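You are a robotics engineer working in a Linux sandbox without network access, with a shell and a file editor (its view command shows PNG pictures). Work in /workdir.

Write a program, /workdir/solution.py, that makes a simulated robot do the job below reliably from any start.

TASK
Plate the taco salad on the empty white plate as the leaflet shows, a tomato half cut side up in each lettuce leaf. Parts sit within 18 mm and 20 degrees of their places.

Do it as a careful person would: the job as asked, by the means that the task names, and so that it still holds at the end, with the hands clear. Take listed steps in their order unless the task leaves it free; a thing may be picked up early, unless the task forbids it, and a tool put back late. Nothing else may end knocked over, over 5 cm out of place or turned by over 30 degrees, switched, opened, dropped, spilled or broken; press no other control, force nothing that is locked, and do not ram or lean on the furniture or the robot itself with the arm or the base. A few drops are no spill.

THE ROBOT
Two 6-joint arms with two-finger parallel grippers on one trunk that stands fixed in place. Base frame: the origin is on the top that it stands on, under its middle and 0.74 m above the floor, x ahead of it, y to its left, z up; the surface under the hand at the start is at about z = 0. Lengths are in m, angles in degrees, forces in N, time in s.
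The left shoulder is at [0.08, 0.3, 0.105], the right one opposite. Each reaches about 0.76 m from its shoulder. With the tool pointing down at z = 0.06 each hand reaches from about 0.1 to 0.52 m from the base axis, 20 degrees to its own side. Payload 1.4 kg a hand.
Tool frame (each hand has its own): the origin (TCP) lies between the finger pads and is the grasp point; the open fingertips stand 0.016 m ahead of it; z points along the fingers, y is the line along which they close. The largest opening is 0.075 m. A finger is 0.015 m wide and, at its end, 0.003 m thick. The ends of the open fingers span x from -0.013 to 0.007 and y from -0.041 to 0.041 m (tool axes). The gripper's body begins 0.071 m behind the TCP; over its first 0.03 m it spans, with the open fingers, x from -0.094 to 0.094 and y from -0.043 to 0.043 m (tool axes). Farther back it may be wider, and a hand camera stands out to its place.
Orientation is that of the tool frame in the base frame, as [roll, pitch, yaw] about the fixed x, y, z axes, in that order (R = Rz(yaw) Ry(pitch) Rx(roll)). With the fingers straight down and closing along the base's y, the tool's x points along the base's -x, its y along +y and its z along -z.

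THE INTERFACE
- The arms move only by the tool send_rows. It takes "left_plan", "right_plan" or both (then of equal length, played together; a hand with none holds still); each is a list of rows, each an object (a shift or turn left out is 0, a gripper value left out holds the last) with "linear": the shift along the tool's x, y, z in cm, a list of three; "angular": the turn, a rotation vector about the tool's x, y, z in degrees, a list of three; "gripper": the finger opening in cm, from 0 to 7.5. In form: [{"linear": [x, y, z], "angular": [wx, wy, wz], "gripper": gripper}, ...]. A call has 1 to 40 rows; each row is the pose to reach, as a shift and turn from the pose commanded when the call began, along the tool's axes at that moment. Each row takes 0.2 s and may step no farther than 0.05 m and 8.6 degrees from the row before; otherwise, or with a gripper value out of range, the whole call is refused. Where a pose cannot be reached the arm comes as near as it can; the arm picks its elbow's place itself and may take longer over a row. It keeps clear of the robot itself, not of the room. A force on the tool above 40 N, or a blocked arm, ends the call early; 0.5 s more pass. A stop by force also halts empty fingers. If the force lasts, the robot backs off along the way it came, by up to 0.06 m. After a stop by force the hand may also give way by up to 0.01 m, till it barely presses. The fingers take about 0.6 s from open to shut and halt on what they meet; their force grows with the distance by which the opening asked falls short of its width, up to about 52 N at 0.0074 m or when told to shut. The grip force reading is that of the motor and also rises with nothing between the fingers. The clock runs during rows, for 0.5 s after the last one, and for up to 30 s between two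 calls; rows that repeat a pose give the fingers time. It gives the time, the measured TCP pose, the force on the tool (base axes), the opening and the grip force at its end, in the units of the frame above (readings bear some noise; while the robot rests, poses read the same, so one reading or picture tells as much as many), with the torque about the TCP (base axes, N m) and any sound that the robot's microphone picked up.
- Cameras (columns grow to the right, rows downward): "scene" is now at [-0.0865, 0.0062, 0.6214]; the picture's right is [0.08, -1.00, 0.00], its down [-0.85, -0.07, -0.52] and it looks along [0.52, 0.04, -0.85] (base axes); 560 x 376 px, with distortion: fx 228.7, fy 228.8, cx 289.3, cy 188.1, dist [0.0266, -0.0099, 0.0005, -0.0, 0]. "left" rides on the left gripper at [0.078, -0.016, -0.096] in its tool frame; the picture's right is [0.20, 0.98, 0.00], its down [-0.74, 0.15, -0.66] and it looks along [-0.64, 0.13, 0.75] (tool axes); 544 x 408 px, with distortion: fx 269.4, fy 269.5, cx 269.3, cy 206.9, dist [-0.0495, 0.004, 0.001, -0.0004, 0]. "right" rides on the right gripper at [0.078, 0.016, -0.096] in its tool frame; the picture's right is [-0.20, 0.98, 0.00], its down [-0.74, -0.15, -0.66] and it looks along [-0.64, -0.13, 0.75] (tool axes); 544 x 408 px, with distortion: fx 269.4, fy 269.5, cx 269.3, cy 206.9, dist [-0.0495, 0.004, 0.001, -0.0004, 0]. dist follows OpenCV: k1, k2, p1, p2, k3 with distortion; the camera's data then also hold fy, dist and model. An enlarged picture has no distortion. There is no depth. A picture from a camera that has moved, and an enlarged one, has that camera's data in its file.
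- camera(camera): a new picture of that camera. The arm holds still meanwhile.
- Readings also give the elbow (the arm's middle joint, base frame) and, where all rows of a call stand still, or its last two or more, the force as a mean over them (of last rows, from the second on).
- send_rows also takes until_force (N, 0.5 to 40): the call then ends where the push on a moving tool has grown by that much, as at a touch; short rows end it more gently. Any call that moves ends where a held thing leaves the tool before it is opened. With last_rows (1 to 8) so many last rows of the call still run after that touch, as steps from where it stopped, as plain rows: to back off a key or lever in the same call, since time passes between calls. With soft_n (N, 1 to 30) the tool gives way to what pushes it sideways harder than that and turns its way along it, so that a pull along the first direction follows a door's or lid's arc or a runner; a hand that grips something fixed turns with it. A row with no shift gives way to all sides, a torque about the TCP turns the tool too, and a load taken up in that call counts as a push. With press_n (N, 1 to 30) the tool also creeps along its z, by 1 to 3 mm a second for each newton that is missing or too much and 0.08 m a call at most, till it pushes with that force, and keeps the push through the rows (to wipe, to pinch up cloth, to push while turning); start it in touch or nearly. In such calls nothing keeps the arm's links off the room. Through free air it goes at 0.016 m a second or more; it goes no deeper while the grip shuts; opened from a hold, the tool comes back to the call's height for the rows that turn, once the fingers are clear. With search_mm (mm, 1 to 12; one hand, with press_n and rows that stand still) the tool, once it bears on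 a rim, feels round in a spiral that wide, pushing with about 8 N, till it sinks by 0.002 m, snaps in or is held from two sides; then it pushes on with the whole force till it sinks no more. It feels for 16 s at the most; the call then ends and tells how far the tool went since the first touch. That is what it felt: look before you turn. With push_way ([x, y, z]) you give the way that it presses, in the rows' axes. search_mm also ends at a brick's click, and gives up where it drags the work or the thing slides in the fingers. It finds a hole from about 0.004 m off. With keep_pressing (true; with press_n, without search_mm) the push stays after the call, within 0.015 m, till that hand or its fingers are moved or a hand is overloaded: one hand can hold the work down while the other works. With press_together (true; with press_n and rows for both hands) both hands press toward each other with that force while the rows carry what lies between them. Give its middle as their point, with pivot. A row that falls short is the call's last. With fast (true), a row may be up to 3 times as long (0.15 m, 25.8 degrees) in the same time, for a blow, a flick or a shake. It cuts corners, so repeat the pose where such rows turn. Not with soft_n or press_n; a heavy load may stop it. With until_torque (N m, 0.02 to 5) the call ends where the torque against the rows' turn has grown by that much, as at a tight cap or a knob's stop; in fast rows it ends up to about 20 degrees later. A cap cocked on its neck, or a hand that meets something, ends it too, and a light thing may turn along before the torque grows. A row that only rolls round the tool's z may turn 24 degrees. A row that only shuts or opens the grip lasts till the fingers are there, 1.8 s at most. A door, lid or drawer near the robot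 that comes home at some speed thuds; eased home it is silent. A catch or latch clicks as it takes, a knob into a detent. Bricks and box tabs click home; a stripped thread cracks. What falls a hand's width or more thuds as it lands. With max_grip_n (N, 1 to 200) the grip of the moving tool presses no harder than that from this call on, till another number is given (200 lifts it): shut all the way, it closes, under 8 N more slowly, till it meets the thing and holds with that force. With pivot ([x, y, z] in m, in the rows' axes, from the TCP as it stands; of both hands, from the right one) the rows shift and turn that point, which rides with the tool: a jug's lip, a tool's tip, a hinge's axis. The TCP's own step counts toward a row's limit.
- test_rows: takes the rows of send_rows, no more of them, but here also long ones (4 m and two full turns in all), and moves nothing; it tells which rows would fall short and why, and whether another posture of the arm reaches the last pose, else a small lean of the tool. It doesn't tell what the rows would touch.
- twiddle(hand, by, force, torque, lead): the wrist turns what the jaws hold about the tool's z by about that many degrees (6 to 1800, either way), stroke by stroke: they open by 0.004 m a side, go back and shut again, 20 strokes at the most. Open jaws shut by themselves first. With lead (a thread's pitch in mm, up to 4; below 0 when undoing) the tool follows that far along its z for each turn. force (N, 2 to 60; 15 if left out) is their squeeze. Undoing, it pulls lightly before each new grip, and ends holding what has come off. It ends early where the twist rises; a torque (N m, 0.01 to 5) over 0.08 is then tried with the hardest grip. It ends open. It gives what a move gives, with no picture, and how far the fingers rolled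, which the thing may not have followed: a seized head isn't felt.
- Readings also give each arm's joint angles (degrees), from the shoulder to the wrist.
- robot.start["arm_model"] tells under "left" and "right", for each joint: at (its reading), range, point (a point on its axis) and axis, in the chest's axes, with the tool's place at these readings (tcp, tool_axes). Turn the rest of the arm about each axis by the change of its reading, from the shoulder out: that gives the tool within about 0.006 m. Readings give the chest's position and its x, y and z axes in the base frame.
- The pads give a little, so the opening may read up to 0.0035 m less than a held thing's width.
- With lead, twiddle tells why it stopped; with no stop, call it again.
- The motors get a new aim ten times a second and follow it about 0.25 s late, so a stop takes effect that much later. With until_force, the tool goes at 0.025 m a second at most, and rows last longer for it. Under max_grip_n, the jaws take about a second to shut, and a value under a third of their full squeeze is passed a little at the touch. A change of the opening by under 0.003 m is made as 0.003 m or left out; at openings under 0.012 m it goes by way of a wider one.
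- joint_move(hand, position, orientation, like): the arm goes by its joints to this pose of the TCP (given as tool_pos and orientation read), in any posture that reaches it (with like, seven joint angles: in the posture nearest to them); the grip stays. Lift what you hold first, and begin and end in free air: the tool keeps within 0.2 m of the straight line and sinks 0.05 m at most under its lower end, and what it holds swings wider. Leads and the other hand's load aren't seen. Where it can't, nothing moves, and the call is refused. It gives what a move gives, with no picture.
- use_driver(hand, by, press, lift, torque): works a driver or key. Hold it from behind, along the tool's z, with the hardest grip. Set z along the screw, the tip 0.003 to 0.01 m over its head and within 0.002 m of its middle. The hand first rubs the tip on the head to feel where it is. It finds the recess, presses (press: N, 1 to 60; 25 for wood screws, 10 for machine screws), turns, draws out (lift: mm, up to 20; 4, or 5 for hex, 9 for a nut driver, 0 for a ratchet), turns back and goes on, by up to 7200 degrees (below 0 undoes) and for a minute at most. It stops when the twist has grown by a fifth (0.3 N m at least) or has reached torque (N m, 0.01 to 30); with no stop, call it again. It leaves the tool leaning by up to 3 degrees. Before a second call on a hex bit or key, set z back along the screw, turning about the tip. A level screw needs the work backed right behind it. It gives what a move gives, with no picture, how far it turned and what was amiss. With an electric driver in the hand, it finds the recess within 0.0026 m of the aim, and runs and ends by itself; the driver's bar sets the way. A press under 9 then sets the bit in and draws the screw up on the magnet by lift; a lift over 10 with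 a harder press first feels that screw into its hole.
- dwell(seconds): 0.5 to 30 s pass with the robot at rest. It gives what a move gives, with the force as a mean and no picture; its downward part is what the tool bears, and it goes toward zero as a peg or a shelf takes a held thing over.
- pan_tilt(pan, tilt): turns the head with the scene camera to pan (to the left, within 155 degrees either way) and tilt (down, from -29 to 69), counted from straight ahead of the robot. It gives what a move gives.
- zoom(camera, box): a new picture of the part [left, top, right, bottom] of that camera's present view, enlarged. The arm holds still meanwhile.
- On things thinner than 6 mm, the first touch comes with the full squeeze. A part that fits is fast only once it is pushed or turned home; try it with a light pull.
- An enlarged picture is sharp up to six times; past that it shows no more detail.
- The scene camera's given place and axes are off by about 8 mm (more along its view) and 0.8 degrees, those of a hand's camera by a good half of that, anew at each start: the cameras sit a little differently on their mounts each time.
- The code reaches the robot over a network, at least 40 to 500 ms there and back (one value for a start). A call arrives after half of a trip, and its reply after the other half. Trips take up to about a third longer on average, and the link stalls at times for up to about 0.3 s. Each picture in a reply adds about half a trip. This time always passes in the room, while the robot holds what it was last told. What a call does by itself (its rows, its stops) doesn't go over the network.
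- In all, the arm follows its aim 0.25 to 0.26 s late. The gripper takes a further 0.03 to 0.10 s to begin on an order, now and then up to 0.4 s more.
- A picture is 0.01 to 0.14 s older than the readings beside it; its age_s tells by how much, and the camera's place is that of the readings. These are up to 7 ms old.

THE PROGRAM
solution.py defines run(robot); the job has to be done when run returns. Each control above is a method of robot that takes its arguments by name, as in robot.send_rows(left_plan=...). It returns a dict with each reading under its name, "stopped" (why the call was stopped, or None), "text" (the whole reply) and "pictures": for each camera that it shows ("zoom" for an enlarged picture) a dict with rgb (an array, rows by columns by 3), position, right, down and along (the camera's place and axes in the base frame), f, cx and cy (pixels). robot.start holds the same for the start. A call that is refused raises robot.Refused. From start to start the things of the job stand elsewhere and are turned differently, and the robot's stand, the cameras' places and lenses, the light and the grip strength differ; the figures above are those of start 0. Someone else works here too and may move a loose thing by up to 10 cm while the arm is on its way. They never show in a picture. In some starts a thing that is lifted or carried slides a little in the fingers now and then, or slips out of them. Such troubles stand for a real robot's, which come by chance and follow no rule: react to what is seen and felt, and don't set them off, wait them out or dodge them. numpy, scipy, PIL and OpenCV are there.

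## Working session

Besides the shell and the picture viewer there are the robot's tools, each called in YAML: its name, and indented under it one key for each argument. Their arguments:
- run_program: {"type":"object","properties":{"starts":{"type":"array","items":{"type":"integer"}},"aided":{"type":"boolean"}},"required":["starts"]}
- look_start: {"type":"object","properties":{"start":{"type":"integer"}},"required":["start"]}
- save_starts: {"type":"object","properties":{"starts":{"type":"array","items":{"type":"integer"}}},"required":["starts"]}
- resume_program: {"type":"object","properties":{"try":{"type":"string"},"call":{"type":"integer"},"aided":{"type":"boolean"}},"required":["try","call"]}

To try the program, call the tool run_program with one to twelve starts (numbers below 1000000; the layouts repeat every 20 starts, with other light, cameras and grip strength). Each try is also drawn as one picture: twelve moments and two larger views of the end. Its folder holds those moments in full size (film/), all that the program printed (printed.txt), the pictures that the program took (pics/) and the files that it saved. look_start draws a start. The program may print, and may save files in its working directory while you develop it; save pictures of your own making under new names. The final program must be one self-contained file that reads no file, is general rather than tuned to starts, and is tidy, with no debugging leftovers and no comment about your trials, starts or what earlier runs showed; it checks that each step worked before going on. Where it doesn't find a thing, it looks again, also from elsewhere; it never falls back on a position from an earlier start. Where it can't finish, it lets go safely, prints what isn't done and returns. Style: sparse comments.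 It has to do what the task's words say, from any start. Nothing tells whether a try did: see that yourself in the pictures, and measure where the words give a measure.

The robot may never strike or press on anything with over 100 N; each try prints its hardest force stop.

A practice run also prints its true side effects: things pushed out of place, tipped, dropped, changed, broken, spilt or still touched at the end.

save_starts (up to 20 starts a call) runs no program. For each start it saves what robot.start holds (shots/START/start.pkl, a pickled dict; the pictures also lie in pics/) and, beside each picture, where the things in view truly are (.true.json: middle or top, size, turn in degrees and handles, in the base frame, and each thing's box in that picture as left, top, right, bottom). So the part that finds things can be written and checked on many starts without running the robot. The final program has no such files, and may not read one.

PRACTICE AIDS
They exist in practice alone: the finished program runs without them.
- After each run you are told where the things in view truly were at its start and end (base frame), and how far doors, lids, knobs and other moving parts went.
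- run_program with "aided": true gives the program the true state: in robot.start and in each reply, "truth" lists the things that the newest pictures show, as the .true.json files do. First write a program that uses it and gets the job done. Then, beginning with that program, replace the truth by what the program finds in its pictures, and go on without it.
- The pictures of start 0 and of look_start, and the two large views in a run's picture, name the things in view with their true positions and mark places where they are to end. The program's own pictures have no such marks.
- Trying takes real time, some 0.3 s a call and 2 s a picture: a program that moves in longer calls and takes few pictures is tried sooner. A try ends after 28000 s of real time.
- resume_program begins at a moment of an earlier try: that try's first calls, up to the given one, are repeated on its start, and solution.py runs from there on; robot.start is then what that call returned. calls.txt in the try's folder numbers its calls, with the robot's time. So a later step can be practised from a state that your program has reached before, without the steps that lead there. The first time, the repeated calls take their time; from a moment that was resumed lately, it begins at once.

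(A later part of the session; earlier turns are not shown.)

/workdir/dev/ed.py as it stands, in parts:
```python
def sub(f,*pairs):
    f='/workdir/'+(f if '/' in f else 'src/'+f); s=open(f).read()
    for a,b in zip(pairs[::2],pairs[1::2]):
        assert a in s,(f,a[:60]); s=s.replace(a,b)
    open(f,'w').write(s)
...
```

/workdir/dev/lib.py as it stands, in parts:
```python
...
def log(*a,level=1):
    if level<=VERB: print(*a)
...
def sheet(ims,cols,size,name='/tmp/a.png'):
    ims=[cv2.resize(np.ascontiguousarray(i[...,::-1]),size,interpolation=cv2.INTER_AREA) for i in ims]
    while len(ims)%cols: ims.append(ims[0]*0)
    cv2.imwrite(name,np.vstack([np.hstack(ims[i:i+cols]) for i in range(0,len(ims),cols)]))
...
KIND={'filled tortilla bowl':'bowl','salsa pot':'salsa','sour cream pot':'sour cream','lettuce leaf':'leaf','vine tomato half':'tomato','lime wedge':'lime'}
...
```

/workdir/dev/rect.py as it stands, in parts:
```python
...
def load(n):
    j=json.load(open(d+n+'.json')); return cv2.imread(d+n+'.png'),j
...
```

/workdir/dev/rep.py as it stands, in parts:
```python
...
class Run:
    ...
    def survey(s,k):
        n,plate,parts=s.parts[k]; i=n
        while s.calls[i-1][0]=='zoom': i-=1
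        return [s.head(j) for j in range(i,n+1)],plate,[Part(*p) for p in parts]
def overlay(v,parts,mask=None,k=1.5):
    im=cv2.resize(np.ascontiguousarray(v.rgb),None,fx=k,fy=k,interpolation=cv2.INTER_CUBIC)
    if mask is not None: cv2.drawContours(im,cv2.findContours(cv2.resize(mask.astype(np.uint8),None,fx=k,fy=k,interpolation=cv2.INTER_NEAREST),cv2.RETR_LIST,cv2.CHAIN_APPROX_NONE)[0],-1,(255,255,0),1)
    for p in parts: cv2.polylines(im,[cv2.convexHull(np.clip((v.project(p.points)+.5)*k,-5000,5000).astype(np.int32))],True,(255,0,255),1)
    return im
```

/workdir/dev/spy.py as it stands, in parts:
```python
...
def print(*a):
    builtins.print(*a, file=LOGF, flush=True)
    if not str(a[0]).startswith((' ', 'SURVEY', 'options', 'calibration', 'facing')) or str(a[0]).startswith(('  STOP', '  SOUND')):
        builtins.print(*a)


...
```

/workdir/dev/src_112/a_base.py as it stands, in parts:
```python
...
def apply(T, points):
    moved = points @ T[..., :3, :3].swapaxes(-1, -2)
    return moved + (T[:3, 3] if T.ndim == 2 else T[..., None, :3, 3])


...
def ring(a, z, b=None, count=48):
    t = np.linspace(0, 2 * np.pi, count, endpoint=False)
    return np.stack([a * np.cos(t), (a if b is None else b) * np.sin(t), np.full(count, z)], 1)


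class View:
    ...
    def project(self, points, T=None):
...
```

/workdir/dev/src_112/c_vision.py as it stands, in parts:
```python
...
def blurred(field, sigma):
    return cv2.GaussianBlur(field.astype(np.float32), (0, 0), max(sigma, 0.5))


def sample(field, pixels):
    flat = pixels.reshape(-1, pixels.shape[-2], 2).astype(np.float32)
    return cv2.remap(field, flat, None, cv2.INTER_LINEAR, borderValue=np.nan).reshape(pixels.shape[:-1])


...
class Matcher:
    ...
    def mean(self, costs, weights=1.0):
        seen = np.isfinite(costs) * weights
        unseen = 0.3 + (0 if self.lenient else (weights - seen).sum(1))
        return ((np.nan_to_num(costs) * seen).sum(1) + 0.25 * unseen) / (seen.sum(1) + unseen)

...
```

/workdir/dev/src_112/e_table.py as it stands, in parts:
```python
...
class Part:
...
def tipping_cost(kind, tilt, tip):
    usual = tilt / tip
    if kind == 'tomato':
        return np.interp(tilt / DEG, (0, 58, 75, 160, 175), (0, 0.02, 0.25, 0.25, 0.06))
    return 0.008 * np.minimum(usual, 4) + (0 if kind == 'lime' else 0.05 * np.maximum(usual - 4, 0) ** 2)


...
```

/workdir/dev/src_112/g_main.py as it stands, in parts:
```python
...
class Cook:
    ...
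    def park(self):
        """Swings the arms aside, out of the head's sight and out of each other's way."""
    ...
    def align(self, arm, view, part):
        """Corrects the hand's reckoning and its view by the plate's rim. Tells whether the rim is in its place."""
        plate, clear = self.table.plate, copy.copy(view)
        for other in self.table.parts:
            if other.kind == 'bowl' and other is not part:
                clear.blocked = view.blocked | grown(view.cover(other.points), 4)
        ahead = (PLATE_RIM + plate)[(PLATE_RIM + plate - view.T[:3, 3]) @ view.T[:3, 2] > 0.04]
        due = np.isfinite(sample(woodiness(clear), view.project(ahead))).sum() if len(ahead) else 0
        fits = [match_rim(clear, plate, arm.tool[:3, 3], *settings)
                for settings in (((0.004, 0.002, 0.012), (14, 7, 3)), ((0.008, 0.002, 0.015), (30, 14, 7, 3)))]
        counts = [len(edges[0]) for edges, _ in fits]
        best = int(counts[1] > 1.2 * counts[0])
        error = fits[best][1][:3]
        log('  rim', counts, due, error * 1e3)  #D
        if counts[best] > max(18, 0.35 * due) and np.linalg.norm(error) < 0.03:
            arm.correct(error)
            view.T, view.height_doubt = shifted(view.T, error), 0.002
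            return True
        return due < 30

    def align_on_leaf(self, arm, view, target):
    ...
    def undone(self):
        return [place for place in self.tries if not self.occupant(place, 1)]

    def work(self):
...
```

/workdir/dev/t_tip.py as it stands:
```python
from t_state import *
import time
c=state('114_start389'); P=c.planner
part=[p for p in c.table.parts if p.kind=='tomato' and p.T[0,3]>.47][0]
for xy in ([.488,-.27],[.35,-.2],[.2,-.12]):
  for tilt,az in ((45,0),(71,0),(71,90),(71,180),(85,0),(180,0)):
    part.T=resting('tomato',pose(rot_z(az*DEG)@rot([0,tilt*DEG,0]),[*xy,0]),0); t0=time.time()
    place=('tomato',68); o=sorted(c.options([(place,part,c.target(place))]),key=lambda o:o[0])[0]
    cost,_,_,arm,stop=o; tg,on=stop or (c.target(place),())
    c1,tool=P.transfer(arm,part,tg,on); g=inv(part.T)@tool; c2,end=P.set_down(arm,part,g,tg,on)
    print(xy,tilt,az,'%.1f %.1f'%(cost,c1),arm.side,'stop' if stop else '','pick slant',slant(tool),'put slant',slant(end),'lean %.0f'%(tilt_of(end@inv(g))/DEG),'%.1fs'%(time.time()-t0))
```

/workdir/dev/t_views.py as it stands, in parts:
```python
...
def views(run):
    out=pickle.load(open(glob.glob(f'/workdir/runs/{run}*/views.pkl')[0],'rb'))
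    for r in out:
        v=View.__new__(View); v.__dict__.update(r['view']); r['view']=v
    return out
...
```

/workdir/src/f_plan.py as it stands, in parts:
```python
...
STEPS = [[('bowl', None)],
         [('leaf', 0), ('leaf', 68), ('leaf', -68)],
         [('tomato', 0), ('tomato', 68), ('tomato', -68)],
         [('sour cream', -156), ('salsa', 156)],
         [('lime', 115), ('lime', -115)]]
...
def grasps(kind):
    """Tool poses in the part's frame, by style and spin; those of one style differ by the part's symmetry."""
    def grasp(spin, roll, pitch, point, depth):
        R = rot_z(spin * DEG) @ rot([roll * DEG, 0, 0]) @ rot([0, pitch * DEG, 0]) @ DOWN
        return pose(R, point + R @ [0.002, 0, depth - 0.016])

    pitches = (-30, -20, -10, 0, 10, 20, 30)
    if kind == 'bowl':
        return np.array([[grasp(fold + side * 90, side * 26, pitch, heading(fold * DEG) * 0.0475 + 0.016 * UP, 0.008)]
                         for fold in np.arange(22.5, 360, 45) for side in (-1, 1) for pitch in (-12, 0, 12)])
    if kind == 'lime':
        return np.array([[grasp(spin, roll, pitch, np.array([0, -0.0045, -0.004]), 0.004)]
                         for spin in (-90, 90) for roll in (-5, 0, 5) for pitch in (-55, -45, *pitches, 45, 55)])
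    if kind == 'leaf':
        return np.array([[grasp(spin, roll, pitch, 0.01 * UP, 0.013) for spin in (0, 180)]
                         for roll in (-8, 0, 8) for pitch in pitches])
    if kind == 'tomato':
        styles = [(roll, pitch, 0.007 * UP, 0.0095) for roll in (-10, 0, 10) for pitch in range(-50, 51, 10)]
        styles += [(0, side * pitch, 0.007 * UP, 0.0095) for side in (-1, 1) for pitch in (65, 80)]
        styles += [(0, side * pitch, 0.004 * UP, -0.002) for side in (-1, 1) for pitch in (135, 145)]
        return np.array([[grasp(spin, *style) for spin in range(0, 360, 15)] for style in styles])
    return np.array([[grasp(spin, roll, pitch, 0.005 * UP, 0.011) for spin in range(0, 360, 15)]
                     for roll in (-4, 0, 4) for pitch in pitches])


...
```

```bash
cd /workdir/dev; cat > e.py <<'E'
from ed import *
sub('f_plan.py',"for pitch in (65, 80)]","for pitch in (65, 80, 95)]")
E
python e.py; python t_tip.py | head -6; cat > probes/tom.py <<'E'

def probe(cook):
    del STEPS[3:]
    for a in cook.arms: a.parked, a.trail = True, [a.aim]
    cook.work()
    cook.park()
    print('undone', cook.undone())
E
python mkresume.py 113_start389 probes/tom.py; ls t_*.py; cat t_tilt.py
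```

```text
[0.488, -0.27] 45 0 12.1 8.4 right  pick slant 8 put slant 32 lean 20 0.8s
[0.488, -0.27] 71 0 22.3 12.5 right stop pick slant 9 put slant 31 lean 50 0.7s
[0.488, -0.27] 71 90 12.5 8.8 right  pick slant 31 put slant 31 lean 10 1.1s
[0.488, -0.27] 71 180 14.1 4.3 right stop pick slant 31 put slant 30 lean 10 0.8s
[0.488, -0.27] 85 0 29.4 19.5 right stop pick slant 10 put slant 31 lean 65 0.5s
[0.488, -0.27] 180 0 61.5 51.6 right stop pick slant 45 put slant 41 lean 95 0.7s
t_al.py
t_al2.py
t_al3.py
t_bias.py
t_body.py
t_cal.py
t_cal2.py
t_cal4.py
t_calls.py
t_calview.py
t_cams.py
t_det.py
t_det2.py
t_disturb.py
t_fin.py
t_fit.py
t_grips.py
t_hover.py
t_hue.py
t_lag.py
t_lag2.py
t_lag3.py
t_mc.py
t_merge.py
t_parts.py
t_plan.py
t_refit.py
t_rim.py
t_rim2.py
t_rims.py
t_self.py
t_self2.py
t_self3.py
t_self4.py
t_shade.py
t_shape.py
t_state.py
t_surv.py
t_tilt.py
t_tip.py
t_tom.py
t_truth.py
t_views.py
t_x.py
from rep import *
from multiprocessing import Pool
import lib; lib.VERB=0
RUNS=[d.split('/')[3] for d in sorted(glob.glob('/workdir/runs/0[789]?_*/views.pkl')+glob.glob('/workdir/runs/1??_*/views.pkl'))]
def one(name):
    out=[]
    try: r=Run(name); V=views(name)
    except Exception as e: return out
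    for x in V:
        if x['label'] not in ('hover','put') or x['kind']!='tomato' or not x['truth']: continue
        if x['label']=='put': continue
        tr=min([q for q in x['truth'] if KIND.get(q['name'])==x['kind']] or [None],key=lambda q:np.linalg.norm(np.array(q['centre'])-x['T'][:3,3]) if q else 0)
        if tr is None or np.linalg.norm(np.array(tr['centre'])-x['T'][:3,3])>0.028: continue
        prev=[p for p in r.parts or [] if p[0]<x['n']]
        if not prev: continue
        n,plate,parts=prev[-1]
        if not hasattr(x['view'],'height_doubt') or x['view'].height_doubt==0: x['view'].height_doubt=0.005
        t=Table(None); t.plate=plate; t.parts=[Part(*p) for p in parts if gap(p[1],x['before'])>0.015 or p[0]!=x['kind']]
        p=Part(x['kind'],x['before']); s=t.track(Matcher(x['view'],p.T[:3,3]),p,0.012,True)
        out.append((name,x['n'],tr['tilt'],p.verdict[0],tilt_of(p.T)/DEG-tr['tilt'],(p.T[2,3]-tr['centre'][2])*1e3,np.linalg.norm((p.T[:3,3]-tr['centre'])[:2])*1e3,tilt_of(x['before'])/DEG-tr['tilt']))
    return out
if __name__=='__main__':
    res=sum(Pool(2).map(one,RUNS),[]); pickle.dump(res,open('/tmp/tilt_%s.pkl'%sys.argv[1],'wb'))
    a=np.array([x[2:] for x in res])
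    for m in (a[:,0]<8,a[:,0]>=8):
        b=a[m]; print(len(b),'v %.2f p95 %.2f tilt err %.1f +- %.1f >9: %d z %.1f +- %.1f xy %.1f prior>9: %d'%(b[:,1].mean(),np.percentile(b[:,1],95),b[:,2].mean(),b[:,2].std(),(abs(b[:,2])>9).sum(),b[:,3].mean(),b[:,3].std(),b[:,4].mean(),(abs(b[:,5])>9).sum()))
    print([(x[0][:3]+x[0][9:],x[1],x[2],round(x[4]),round(x[7])) for x in res if abs(x[4])>9])
```

resume_program:
  try: "112_start389"
  call: 216
  aided: true

```text
start 389: the program ran to its end; ended at 704 s after 167 calls; force stops 0; side effects: none; picture: runs/115_start389/film.png
truly, at the start (base frame, m): serving plate middle [0.352, 0.107, 0.012], turned -89.0 degrees; filled tortilla bowl middle [0.386, 0.355, 0.034], turned -163.0 degrees; salsa pot middle [0.203, 0.31, 0.019], turned -92.0 degrees; lettuce leaf middle [0.209, -0.113, 0.015], turned 0.0 degrees; vine tomato half middle [0.463, -0.256, 0.015], turned -76.0 degrees; lettuce leaf middle [0.325, -0.114, 0.018], turned 77.0 degrees; vine tomato half middle [0.485, -0.308, 0.01], turned 95.0 degrees; lettuce leaf middle [0.456, -0.152, 0.018], turned 9.0 degrees; vine tomato half middle [0.366, -0.308, 0.015], turned -75.0 degrees; lime wedge middle [0.311, -0.255, 0.019], turned -90.0 degrees; lime wedge middle [0.256, -0.255, 0.019], turned -84.0 degrees; prep board middle [0.35, 0.375, 0.004], turned -90.0 degrees; prep board middle [0.35, -0.195, 0.004], turned -90.0 degrees; plating leaflet middle [0.629, 0.085, 0.133], turned -88.0 degrees; checked tea towel middle [0.367, 0.635, 0.024], its own corners [[0.404, 0.584, 0.001], [0.246, 0.652, 0.001], [0.293, 0.568, 0.001], [0.553, 0.699, 0.001]], 17% lying open
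truly, at the end (base frame, m): serving plate middle [0.352, 0.107, 0.012], turned -89.0 degrees; filled tortilla bowl middle [0.351, 0.102, 0.033], turned -90.0 degrees; salsa pot middle [0.203, 0.31, 0.019], turned -92.0 degrees; sour cream pot middle [0.171, 0.4, 0.015], turned 47.0 degrees; lettuce leaf middle [0.387, 0.194, 0.017], turned 156.0 degrees; vine tomato half middle [0.387, 0.022, 0.017], turned -153.0 degrees; lettuce leaf middle [0.448, 0.105, 0.017], turned -91.0 degrees; vine tomato half middle [0.388, 0.192, 0.017], turned 87.0 degrees; lettuce leaf middle [0.387, 0.021, 0.017], turned 22.0 degrees; vine tomato half middle [0.449, 0.108, 0.017], turned -105.0 degrees; lime wedge middle [0.311, -0.255, 0.019], turned -90.0 degrees; lime wedge middle [0.256, -0.255, 0.019], turned -84.0 degrees; checked tea towel middle [0.367, 0.635, 0.024], its own corners [[0.404, 0.584, 0.001], [0.246, 0.652, 0.001], [0.293, 0.568, 0.001], [0.553, 0.699, 0.001]], 17% lying open
the plate is not where it was; looking again
the plate is not where it was; looking again
the plate is not where it was; looking again
undone [('sour cream', -156), ('salsa', 156), ('lime', 115), ('lime', -115)]
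FINAL tries {('tomato', 68): 4.0} cpu 27
SCORE bow5/0 lea5/-1 lea3/-2 lea2/0 tom6 tom2 tom1
```

```bash
cd /workdir; cut -c1-190 runs/115_start389/log.txt
```

```text
SURVEY 11 11  worst tomato 0.53 bow2/5 lea3/4 lea1/4 lea1/3 tom1/5
options [(8.5, 0, 'r', False), (9.1, 0, 'r', False)]
  hover tomato True (0.05 1.00) shift [-2.8 -8.4 -2.2] z 5.6 tilt 0 | err [-2.7 -9.6 -1. ] yaw -88 ttilt 0 z 0.015
  shut True 0.0293 1.3 tilt 20 opening 52 elbow 123
  detour 26 1.25 0.9
  in hand 1.13 [0.5 6.4 1.4] [0.2 0.2 0. ] 0.0293 0.9 | err [ 2.9 -1.2  1.1] yaw -89 ttilt 12 z 0.065
  rim [40, 40] 40 [-0.1  2.9  0.6]
  leaf 0.28 0.61 0.4
  set down 9.3 tilt 22 lean 10 off [0.  0.  0.1] elbow 40
  rim [51, 51] 51 [-0.3  0.9  0.6]
  put (0.18 0.67) [ 3.7  2.9 -2.4] yaw -25 tilt 0 | err [ 5.6 -4.3 -2. ] yaw 80 ttilt 0 z 0.017
SURVEY 41 11  worst bowl 0.55 bow2/6 lea3/4 lea1/4 lea1/3 tom5/2 tom5/3
options [(10.2, 68, 'r', False), (12.3, 68, 'r', True)]
  hover tomato True (0.33 1.00) shift [ 1.2 -3.2 -2.8] z 3.4 tilt 59 | err [-1.9 -5.1  1.3] yaw 77 ttilt 71 z 0.013
  touch 29.3 0.8
  shut True 0.0286 2.4 tilt 6 opening 52 elbow 70
  detour 25 5.24 2.02
  in hand 0.33 [1.4 0.4 0.9] [-0.   0.2  0.3] 0.0286 1.9 | err [-2.1 -1.8  4.6] yaw -78 ttilt 30 z 0.086
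  rim [17, 18] 32 [-1.8 -0.4 -0.9]
  detour 8 5.68 3.06
  miss [-0.7 -1.4  0.6] [ 0.5 -0.7  3.4] then [-0.4  0.7 -1.1]
the plate is not where it was; looking again
SURVEY 73 11  worst bowl 0.55 bow2/6 lea3/4 lea2/4 lea1/3 tom5/2 tom4/3
options [(9.9, 68, 'r', False), (12.2, 68, 'r', True)]
  hover tomato True (0.24 1.00) shift [ 0.5 -9.  -5.5] z 1.0 tilt 58 | err [ -2.6 -10.1  -0.2] yaw -74 ttilt 66 z 0.012
  hover tomato True (0.38 1.00) shift [-1.7 -1.   3.5] z 4.5 tilt 58 | err [-4.9 -2.1  3.4] yaw -64 ttilt 66 z 0.012
  shut True 0.029 1.5 tilt 7 opening 52 elbow 70
  detour 25 5.24 2.02
  in hand 0.59 [ 1.9 -0.5  1.5] [-0.2 -0.8  0.1] 0.029 1.4 | err [-5.1 -4.3  3.3] yaw -45 ttilt 19 z 0.084
  rim [17, 17] 31 [-1.2  1.9 -0.6]
  detour 8 5.69 3.11
  miss [-0.8 -1.3  0.2] [ 1.  -0.8  3.6] then [-0.4 -0.3 -0.4]
the plate is not where it was; looking again
SURVEY 105 11  worst bowl 0.55 bow2/5 lea3/4 lea1/4 lea1/3 tom5/2 tom5/3
options [(12.0, 68, 'r', False), (13.3, 68, 'r', True)]
  hover tomato True (0.35 1.00) shift [ 0.1 -9.2 -1.7] z 4.0 tilt 58 | err [ -4.5 -10.8   3.8] yaw -86 ttilt 52 z 0.011
  shut True 0.0291 1.5 tilt 7 opening 52 elbow 71
  detour 25 5.26 2.03
  in hand 0.7 [ 2.2 -0.3  1.6] [-0.1 -0.8 -0. ] 0.0291 1.5 | err [-2.9 -5.5  3.8] yaw -74 ttilt 18 z 0.083
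  rim [17, 17] 31 [-1.1  1.9 -0.6]
  detour 8 5.6 2.87
  miss [-0.8 -1.6  0.7] [ 0.9 -0.3  3.8] then [-0.1 -0.5 -0.5]
the plate is not where it was; looking again
SURVEY 135 11  worst bowl 0.56 bow2/6 lea3/4 lea1/4 lea1/4 tom5/2 tom5/3
options [(12.1, 68, 'r', False), (13.3, 68, 'r', True)]
  hover tomato True (0.16 1.00) shift [ 1.2 -9.3 -5. ] z 1.2 tilt 49 | err [ -3.5 -10.2   0.2] yaw -67 ttilt 49 z 0.011
  miss [-0.4 -0.8  0.8] [0.2 0.5 3. ] then [-0.9  0.6 -1.2]
  shut True 0.0293 1.6 tilt 3 opening 52 elbow 63
  detour 26 5.23 2.62
  in hand 0.39 [0.9 0.8 0.9] [-0.7  1.   0.3] 0.0293 1.5 | err [ 2.7 -7.4  2.9] yaw -56 ttilt 18 z 0.085
  rim [50, 51] 49 [-2.9 -2.  -1.1]
  leaf 0.26 0.43 -1.4
  set down 14.9 tilt 32 lean 20 off [0.  0.  0.3] elbow 41
  miss [-0.8 -2.   0.4] [ 0.1 -0.2  3.3] then [ 0.   0.3 -0.2]
  rim [52, 52] 54 [-1.9  0.7 -0.3]
  put (0.22 0.27) [-0.   0.3  0. ] yaw -30 tilt 0 | err [ 0.7 -5.9  0.4] yaw -49 ttilt 0 z 0.017
SURVEY 166 11  worst bowl 0.53 bow2/5 lea3/3 lea1/4 lea1/3 tom5/2 tom5/2 tom4/3
undone [('sour cream', -156), ('salsa', 156), ('lime', 115), ('lime', -115)]
FINAL tries {('tomato', 68): 4.0} cpu 27
SCORE bow5/0 lea5/-1 lea3/-2 lea2/0 tom6 tom2 tom1
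```

```bash
cd /workdir/dev; time python t_tilt.py a; cat > e.py <<'E'
from ed import *
sub('e_table.py',"(0, 58, 75, 160, 175), (0, 0.02, 0.25, 0.25, 0.06)","(0, 58, 74, 88, 160, 175), (0, 0.02, 0.04, 0.25, 0.25, 0.06)")
sub('g_main.py',"        return due < 30\n","        return due < 30 or counts[0] > 0.45 * due\n")
E
python e.py; python t_tilt.py b
```

```text
77 v 0.06 p95 0.10 tilt err 0.0 +- 0.0 >9: 0 z 0.2 +- 2.7 xy 7.5 prior>9: 2
77 v 0.30 p95 0.83 tilt err -34.3 +- 52.7 >9: 29 z -0.5 +- 4.5 xy 8.2 prior>9: 35
[('085127', 262, 165, -165, -165), ('085127', 293, 169, -143, -111), ('085127', 296, 169, -119, -145), ('085127', 299, 169, -142, -119), ('085127', 308, 169, -125, -112), ('085127', 311, 169, -122, -124), ('085127', 346, 167, -111, -119), ('085127', 349, 167, -111, -110), ('085127', 352, 167, -128, -113), ('085127', 361, 167, -107, -117), ('085127', 409, 169, -112, -123), ('085127', 1135, 129, -72, -72), ('085127', 1178, 168, -107, -115), ('085127', 1181, 168, -124, -117), ('085127', 1184, 168, -119, -124), ('085127', 1201, 168, -109, -131), ('085127', 1204, 168, -127, -113), ('085127', 1207, 168, -115, -125), ('085127', 1224, 168, -108, -114), ('085127', 1227, 168, -110, -108), ('085127', 1230, 168, -121, -110), ('085129', 295, 14, -14, -14), ('085129', 298, 14, -14, -14), ('086130', 662, 36, 14, 14), ('086130', 730, 10, -10, 15), ('114389', 14, 71, -11, -27), ('114389', 17, 71, -11, -11), ('114389', 20, 71, 10, -11), ('115389', 44, 71, -12, -26)]
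77 v 0.06 p95 0.11 tilt err 0.0 +- 0.0 >9: 0 z 0.2 +- 2.7 xy 7.5 prior>9: 2
77 v 0.29 p95 0.86 tilt err -31.4 +- 51.4 >9: 27 z -0.5 +- 4.4 xy 8.2 prior>9: 35
[('085127', 262, 165, -165, -165), ('085127', 293, 169, -141, -111), ('085127', 296, 169, -119, -145), ('085127', 299, 169, -142, -119), ('085127', 308, 169, -102, -112), ('085127', 311, 169, -111, -124), ('085127', 346, 167, -110, -119), ('085127', 349, 167, -108, -110), ('085127', 352, 167, 12, -113), ('085127', 361, 167, -106, -117), ('085127', 409, 169, -110, -123), ('085127', 1135, 129, -72, -72), ('085127', 1178, 168, -105, -115), ('085127', 1181, 168, -117, -117), ('085127', 1184, 168, -121, -124), ('085127', 1201, 168, -106, -131), ('085127', 1204, 168, -125, -113), ('085127', 1207, 168, -116, -125), ('085127', 1224, 168, -107, -114), ('085127', 1227, 168, -118, -108), ('085127', 1230, 168, -124, -110), ('085129', 295, 14, -14, -14), ('085129', 298, 14, -14, -14), ('086130', 662, 36, 14, 14), ('086130', 730, 10, -10, 15), ('114389', 17, 71, -11, -11), ('115389', 108, 52, 21, -4)]
real	0m28.617s
user	0m44.160s
sys	0m3.848s
```

```bash
cd /workdir/dev; cat > t_y.py <<'E'
from rep import *
import lib; lib.VERB=0
ims=[]
for name,ns in (('085_start127',(262,293,308,346,409,1135,1178,1204)),('115_start389',(44,108))):
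  for x in views(name):
    if x['label']=='hover' and x['kind']=='tomato' and x['n'] in ns:
        ims.append(overlay(x['view'],[Part('tomato',x['T'])]))
        print(x['n'],[(q['centre'],q['tilt']) for q in x['truth'] if 'tomato' in q['name']])
sheet(ims,4,(400,300))
E
python t_y.py
```

```text
262 [([0.488, -0.364, 0.008], 0), ([0.378, -0.326, 0.015], 0), ([0.389, -0.115, 0.012], 165)]
293 [([0.488, -0.364, 0.008], 0), ([0.378, -0.326, 0.015], 0), ([0.378, -0.033, 0.02], 169)]
308 [([0.488, -0.364, 0.008], 0), ([0.378, -0.326, 0.015], 0), ([0.378, -0.033, 0.02], 169)]
346 [([0.488, -0.364, 0.008], 0), ([0.378, -0.326, 0.015], 0), ([0.375, -0.032, 0.02], 167)]
409 [([0.488, -0.364, 0.008], 0), ([0.378, -0.326, 0.015], 0), ([0.375, -0.033, 0.02], 169)]
1135 [([0.377, 0.145, 0.017], 0), ([0.438, 0.062, 0.017], 0), ([0.376, -0.024, 0.026], 129)]
1178 [([0.377, 0.145, 0.017], 0), ([0.438, 0.062, 0.017], 0), ([0.373, -0.031, 0.02], 168)]
1204 [([0.377, 0.145, 0.017], 0), ([0.438, 0.062, 0.017], 0), ([0.373, -0.031, 0.02], 168)]
44 [([0.387, 0.022, 0.017], 0), ([0.488, -0.27, 0.013], 71), ([0.449, 0.108, 0.017], 0)]
108 [([0.387, 0.022, 0.017], 0), ([0.488, -0.272, 0.011], 52), ([0.449, 0.108, 0.017], 0)]
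```

View /tmp/a.png

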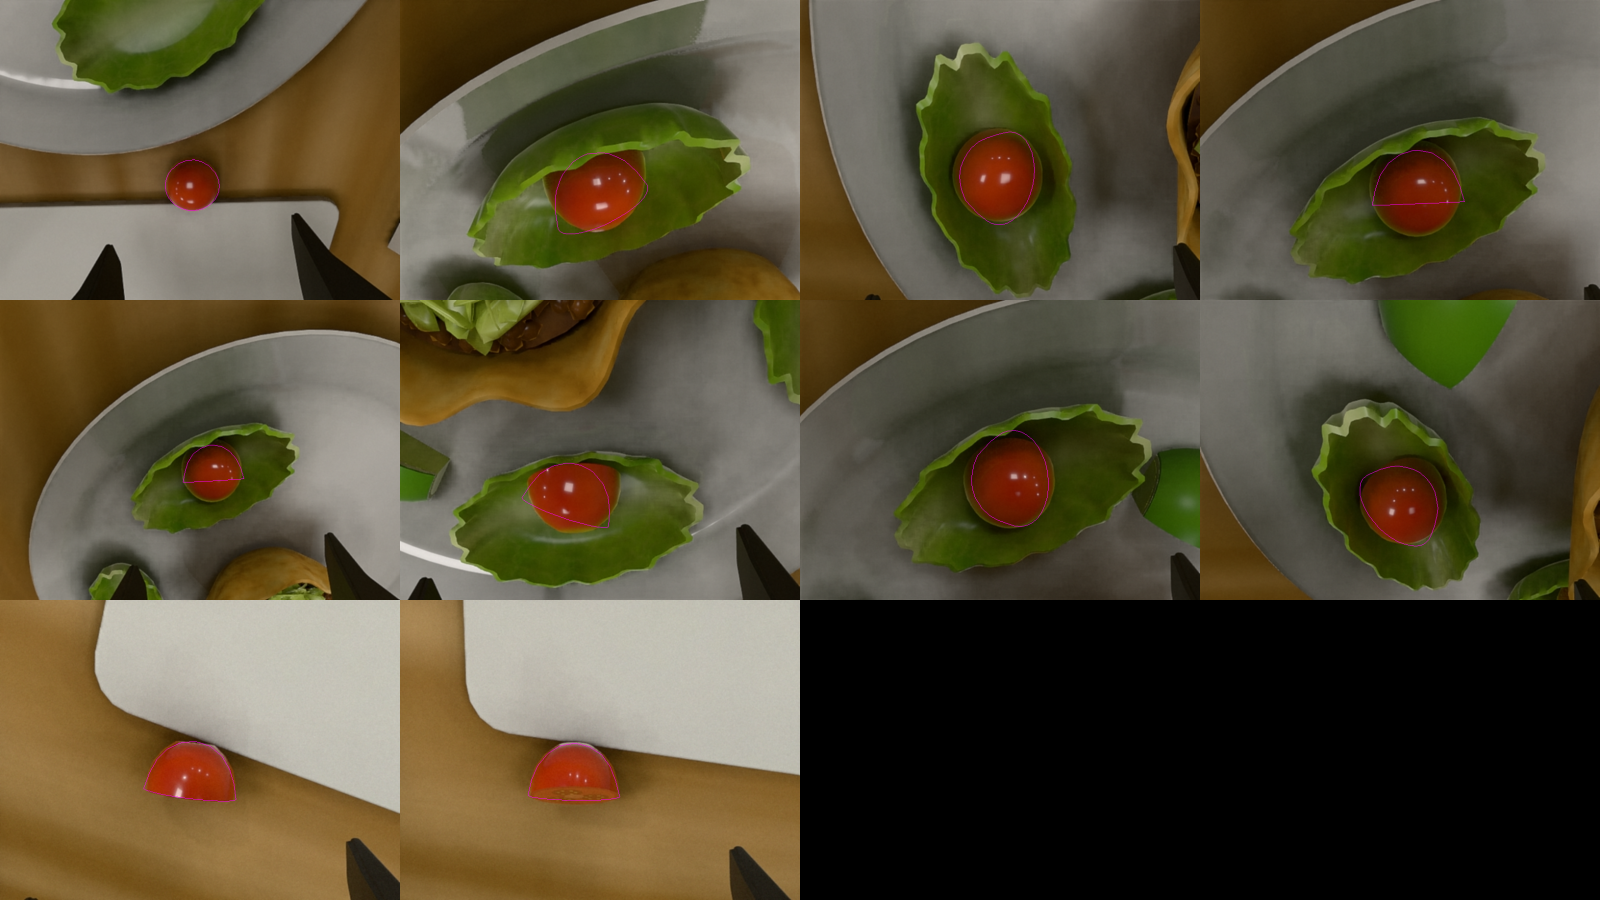

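```bash
cd /workdir/dev; cat > t_y.py <<'E'
from rep import *
import lib; lib.VERB=0
RUNS=[d.split('/')[3] for d in sorted(glob.glob('/workdir/runs/0[789]?_*/views.pkl')+glob.glob('/workdir/runs/1??_*/views.pkl'))]
out=[]
for name in RUNS:
  try: V=views(name)
  except Exception: continue
  for x in V:
    if x['label'] in('hover','put') and x['kind']=='tomato' and x['truth']:
        tr=min([q for q in x['truth'] if KIND.get(q['name'])==x['kind']] or [None],key=lambda q:np.linalg.norm(np.array(q['centre'])-x['T'][:3,3]) if q else 0)
        if tr is None or np.linalg.norm(np.array(tr['centre'])-x['T'][:3,3])>0.028: continue
        v=x['view']; c=v.project(x['T'][:3,3]); sc=v.focal[0]/((x['T'][:3,3]-v.T[:3,3])@v.T[:3,2]); r=int(sc*.022)
        a=np.pad(v.rgb,((r,r),(r,r),(0,0)))[int(c[1]):int(c[1])+2*r,int(c[0]):int(c[0])+2*r]
        if a.shape[:2]!=(2*r,2*r): continue
        out.append((name,x['n'],x['label'],tr['tilt'],a,v.white,sc))
pickle.dump(out,open('/tmp/toms.pkl','wb')); print(len(out),sum(o[3]>100 for o in out),len({o[0] for o in out}))
seen=set(); ims=[]
for o in out:
    k=(o[0],o[2],o[3]//30)
    if k not in seen: seen.add(k); ims.append(o[4])
print(len(ims)); sheet(ims[::2][:70],14,(110,110))
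E
python t_y.py
```

```text
550 25 70
181
```

View /tmp/a.png

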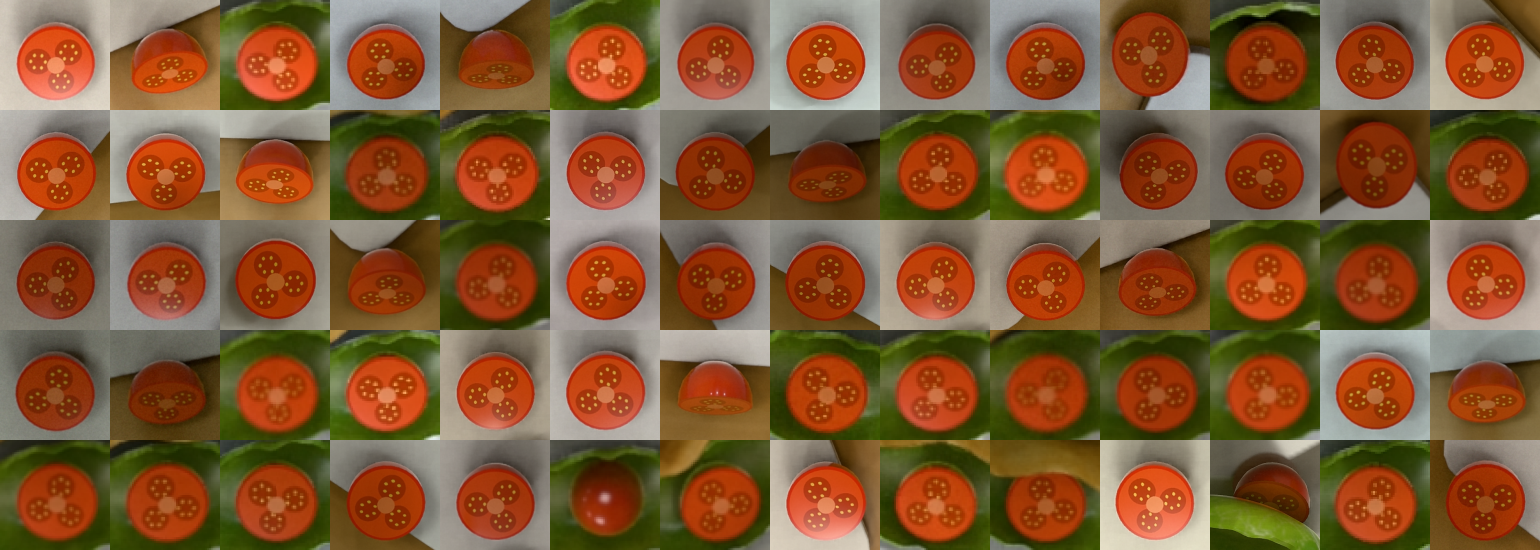

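```bash
cd /workdir/dev; cat > t_z.py <<'E'
from rep import *
out=pickle.load(open('/tmp/toms.pkl','rb')); res=[]
for name,n,label,tilt,a,white,sc in out:
    if 8<tilt<140: continue
    b=blurred(a,0.0003*sc)/white.astype(np.float32); h,s,v=cv2.split(cv2.cvtColor(b,cv2.COLOR_RGB2HSV)); h=np.where(h>320,h-360,h)
    r=len(a)/2; yy,xx=np.mgrid[:len(a),:len(a)]; d=np.hypot(xx-r,yy-r+0.003*sc*0)/sc
    m=(d<0.010); res.append((tilt>100,label=='put',np.median(h[m]),np.percentile(h[m],75),np.percentile(h[m],25)))
a=np.array(res,float)
for dn in(0,1):
  for p in(0,1):
    b=a[(a[:,0]==dn)&(a[:,1]==p)]
    if len(b): print(dn,p,len(b),*[np.percentile(b[:,k],[0,1,5,50,95,100]) for k in(2,3,4)])
# skin hue on tipped ones
sk=[]
for name,n,label,tilt,a,white,sc in out:
    if 35<tilt<100:
        b=blurred(a,0.0003*sc)/white.astype(np.float32); h,s,v=cv2.split(cv2.cvtColor(b,cv2.COLOR_RGB2HSV)); h=np.where(h>320,h-360,h)
        r=len(a)//2; k=int(.003*sc); w=h[r-int(.007*sc)-k:r-int(.007*sc)+k,r-2*k:r+2*k]; sk.append(np.median(w))
print(np.sort(sk))
E
python t_z.py
```

```text
0 0 187 [ 1.1  4.2 13.3 18.7 19.5 37.7] [ 7.1  8.4 15.4 19.8 21.3 38.3] [-0.5  1.3 10.3 17.7 18.8 36.8]
0 1 232 [13.7 16.5 17.9 19.3 37.3 39.3] [15.9 18.5 20.  21.8 38.  39.7] [11.3 15.  16.6 18.6 34.6 38.9]
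1 0 20 [14.  14.1 14.4 15.9 17.1 17.2] [15.2 15.6 17.2 18.6 20.3 20.7] [12.6 12.7 13.  13.5 15.7 16. ]
1 1 3 [15.7 15.7 15.7 15.9 47.5 51. ] [18.  18.  18.1 18.9 70.2 76. ] [13.1 13.1 13.2 14.1 16.3 16.5]
[ 8.5  8.8 10.  10.7 11.1 11.2 11.2 11.3 11.5 11.7 11.7 11.8 11.8 11.9 11.9 12.  12.  12.  12.1 12.1 12.2 12.2 12.3 12.3 12.4 12.4 12.4 12.5 12.5 12.7 12.9 12.9 13.  13.  13.1 13.1 13.2 13.2 13.5
 13.7 14.  14.3 14.4 14.5 14.6 14.6 14.8 14.9 14.9 15.2 15.3 15.4 15.5 15.5 15.6 15.8 15.8 15.8 15.9 16.  16.2 16.3 16.4 16.5 16.5 16.5 16.5 16.6 17.2 17.3 17.6 17.7 18.1 18.5 18.5 18.7 20.3 61.6]
```

```bash
cd /workdir/dev; cat > t_z.py <<'E'
from rep import *
import lib; lib.VERB=0
RUNS=[d.split('/')[3] for d in sorted(glob.glob('/workdir/runs/0[789]?_*/views.pkl')+glob.glob('/workdir/runs/1??_*/views.pkl'))]
def chambers(v,T):
    sc=v.focal[0]/((T[:3,3]-v.T[:3,3])@v.T[:3,2])
    red=np.log(blurred(v.rgb[...,0],0.0005*sc)+4)
    pts=np.stack([ring(r,0.008,count=36) for r in (0.007,0.0095)])
    vals=sample(red,v.project(apply(T,pts))).mean(0)
    f=np.abs(np.fft.rfft(vals))/18
    return f[3],f[3]/np.sqrt((f[2:9]**2).sum())
from multiprocessing import Pool
def one(name):
  res=[]
  try: V=views(name); r=Run(name)
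  except Exception: return res
  def tr_of(truth,T):
    tr=min([q for q in truth if KIND.get(q['name'])=='tomato'] or [None],key=lambda q:np.linalg.norm(np.array(q['centre'])-T[:3,3]) if q else 0)
    return None if tr is None or np.linalg.norm(np.array(tr['centre'])-T[:3,3])>0.028 else tr
  for x in V:
    if x['label'] in('hover',) and x['kind']=='tomato' and x['truth']:
        tr=tr_of(x['truth'],x['T'])
        if tr is None: continue
        v=x['view']; s=v.T[:3,3]-x['T'][:3,3]; fac=s@x['T'][:3,2]/np.linalg.norm(s)
        res.append((name,x['n'],0,tr['tilt'],fac,*chambers(v,x['T'])))
  for k in range(0,len(r.parts or []),2):
    n=r.parts[k][0]; truth=r.calls[n-1][2].get('truth')
    if not truth: continue
    try: vs,plate,parts=r.survey(k)
    except Exception: continue
    for p in parts:
        if p.kind!='tomato': continue
        truth=[q for c in r.calls[max(0,n-len(vs)):n] for q in c[2].get('truth',[])]
        tr=tr_of(truth,p.T)
        ok=[v for v in vs[1:] if (np.abs(v.project(p.points)/v.size-.5)<.5).all()]
        if tr is None or not ok: continue
        v=max(ok,key=lambda v:v.focal[0]); s=v.T[:3,3]-p.T[:3,3]; fac=s@p.T[:3,2]/np.linalg.norm(s)
        res.append((name,n,1,tr['tilt'],fac,*chambers(v,p.T)))
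  return res
if __name__=='__main__':
    res=sum(Pool(2).map(one,RUNS),[]); a=np.array([x[2:] for x in res]); np.set_printoptions(precision=3)
    for head in(0,1):
      for lo,hi in((0,8),(8,100),(100,181)):
        b=a[(a[:,0]==head)&(a[:,1]>=lo)&(a[:,1]<hi)&(a[:,2]>.5)]
        if len(b): print(head,lo,len(b),*[np.nanpercentile(b[:,k],[0,1,5,50,95,100]) for k in(3,4)])
E
python t_z.py
```

```text
0 0 77 [0.052 0.069 0.085 0.091 0.098 0.105] [0.347 0.712 0.904 0.935 0.947 0.951]
0 8 42 [0.053 0.056 0.062 0.082 0.089 0.093] [0.583 0.661 0.829 0.92  0.946 0.952]
0 100 12 [0.005 0.005 0.006 0.017 0.032 0.034] [0.082 0.083 0.086 0.199 0.419 0.568]
1 0 783 [0.016 0.024 0.037 0.073 0.09  0.096] [0.273 0.332 0.474 0.831 0.954 0.981]
1 8 23 [0.041 0.048 0.071 0.081 0.086 0.086] [0.624 0.633 0.685 0.931 0.954 0.955]
```

```bash
cd /workdir/dev; grep -n -B14 -A3 'ttilt 165' ../runs/085_start127/log.txt | cut -c1-170 | head -30; sed -n 246,263p ../runs/085_start127/calls.txt | tr '\n' ';'; grep -n "def track" -A22 ../src/e_table.py; grep -n "def verdict" -B5 -A3 ../src/c_vision.py
```

```text
60-SURVEY 200 11  worst leaf 0.39 bow3/3 lea3/3 lea3/3
61-options [(10.0, 68, 'l', False), (23.4, 68, 'r', False)]
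62-  hover leaf True (0.46 1.00) shift [2.  2.2 2.8] z 3.1 tilt 0 | err [-0.7 -7.4  2.6] yaw -1 ttilt 0 z 0.011
63-  shut True 0.0445 2.7 tilt 0 opening 68 elbow 70
64-  detour 32 5.03 0.69
65-  in hand 0.37 [-0.3  0.3 -0.2] [ 1.7  0.7 -0.6] 0.0445 2.5 | err [  0.5 -12.7  -1.4] yaw -1 ttilt 12 z 0.094
66-  rim [49, 49] 48 [0.6 0.6 0.8]
67-  set down 7.4 tilt 11 lean 12 off [1.3 3.2 2.6] elbow 95
68-  rim [68, 68] 67 [0.2 0.1 0.6]
69-  put (0.48 1.00) [2.4 3.5 1.1] yaw -2 tilt 0 | err [  1.5 -11.8   0.6] yaw -3 ttilt 0 z 0.017
70-SURVEY 230 11  worst bowl 0.42 bow3/4 lea3/3 lea2/2 lea3/3
71-options [(2.9, -68, 'r', False), (3.3, -68, 'r', False)]
72-  hover tomato True (0.06 1.00) shift [-4.7 -0.6  1.1] z 8.5 tilt 0 | err [ -7.8 -11.8   1.9] yaw -76 ttilt 0 z 0.015
73-  shut True 0.0288 1.8 tilt 0 opening 52 elbow 112
74:DROP tomato call 245 at 143  61 ttilt 165 z 0.012
75-the tomato slipped; looking again
76-SURVEY 259 11  worst bowl 0.43 bow3/4 lea3/3 lea2/2 lea3/3
77-options [(1.6, -68, 'r', False), (3.3, -68, 'r', False)]
78-  perch 0.0 0.26 against 0.0 0.27
79-  perch 0.018 0.59 against 0.0 0.27
80-  perch 0.034 0.79 against 0.0 0.27
81:  hover tomato True (0.27 1.00) shift [-3.1 -5.  -3.3] z -4.1 tilt 0 | err [ -9.  -16.3  -7.7] yaw -39 ttilt 165 z 0.012
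82-  shut True 0.0294 1.7 tilt 0 opening 52 elbow 103
83:  in hand 0.2 [-0.5 -0.1 -0.4] [ 0.3 -0.1 -0.3] 0.0294 2.1 | err [ -4.  -10.   -6.5] yaw -40 ttilt 165 z 0.073
84-  rim [50, 50] 49 [-2.  -2.4  0. ]
85-  leaf 0.43 0.84 3.3
86-  set down 0.8 tilt 0 lean 0 off [0. 0. 0.] elbow 89
246 353.3 s send_rows;247 354.1 s send_rows;248 355.8 s send_rows;249 360.7 s send_rows;250 360.8 s camera;251 360.9 s zoom;252 361.4 s zoom;253 361.6 s zoom;254 362.1 s zoom;255 362.3 s zoom;256 362.4 s zoom;257 362.5 s zoom;258 362.6 s zoom;259 362.6 s zoom;260 370.1 s send_rows;261 371.1 s dwell;262 371.2 s zoom;263 373.3 s send_rows;130:    def track(self, matcher, part, reach, close=False):
131-        """Finds a known part again near where it was. Tells whether it is there; None if the view doesn't show."""
132-        matcher.hide([])
133-        if matcher.in_sight(part.kind, part.T) < 0.3:
134-            return None
135-        axes = [part.T[:3, 2]] * close + [UP] * (part.kind == 'tomato' or not close)
136-        T, verdict = self.fit(matcher, part.kind, part.T, reach, axes, part.perch)
137-        for perch in PERCHES if close and part.fell else ():
138-            guess = shifted(levelled(T), matcher.view.lift(T[:3, 3], perch - part.perch))
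139-            other, misfit = self.fit(matcher, part.kind, guess, reach, perch=perch)
140-            log('  perch', perch, round(misfit, 2), 'against', part.perch, round(verdict, 2))  #D
141-            if misfit < min(verdict - 0.03, 0.7) and self.borne(Part(part.kind, other, perch=perch)):
142-                T, verdict, part.perch = other, misfit, perch
143-        share, expected = matcher.in_sight(part.kind, T), matcher.in_sight(part.kind, part.T)
144-        part.verdict = verdict, share  #D
145-        if verdict < 1 and (share > 0.75 or share > 0.45 and (close or gap(T, part.T) > 0.008)):
146-            part.T = T
147-            return True
148-        gone = expected > 0.3 and matcher.verdict(part.kind, part.T) > 1.6 and (verdict > 1.3 or share < 0.12)
149-        return False if gone else None
150-
151-    def possible(self, spot):
152-        ahead, aside, _ = apply(inv(self.leaflet), spot)
187-
188-    def in_sight(self, kind, T):
189-        """The share of the part that this view would show."""
190-        return np.isfinite(self.at('light', T, SHAPES[kind])).mean(-1)
191-
192:    def verdict(self, kind, T):
193-        """The misfit of what can be seen, in units of the most that a true match has."""
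194-        self.lenient = True
195-        misfit = self.misfit(kind, T[None])[0]
```

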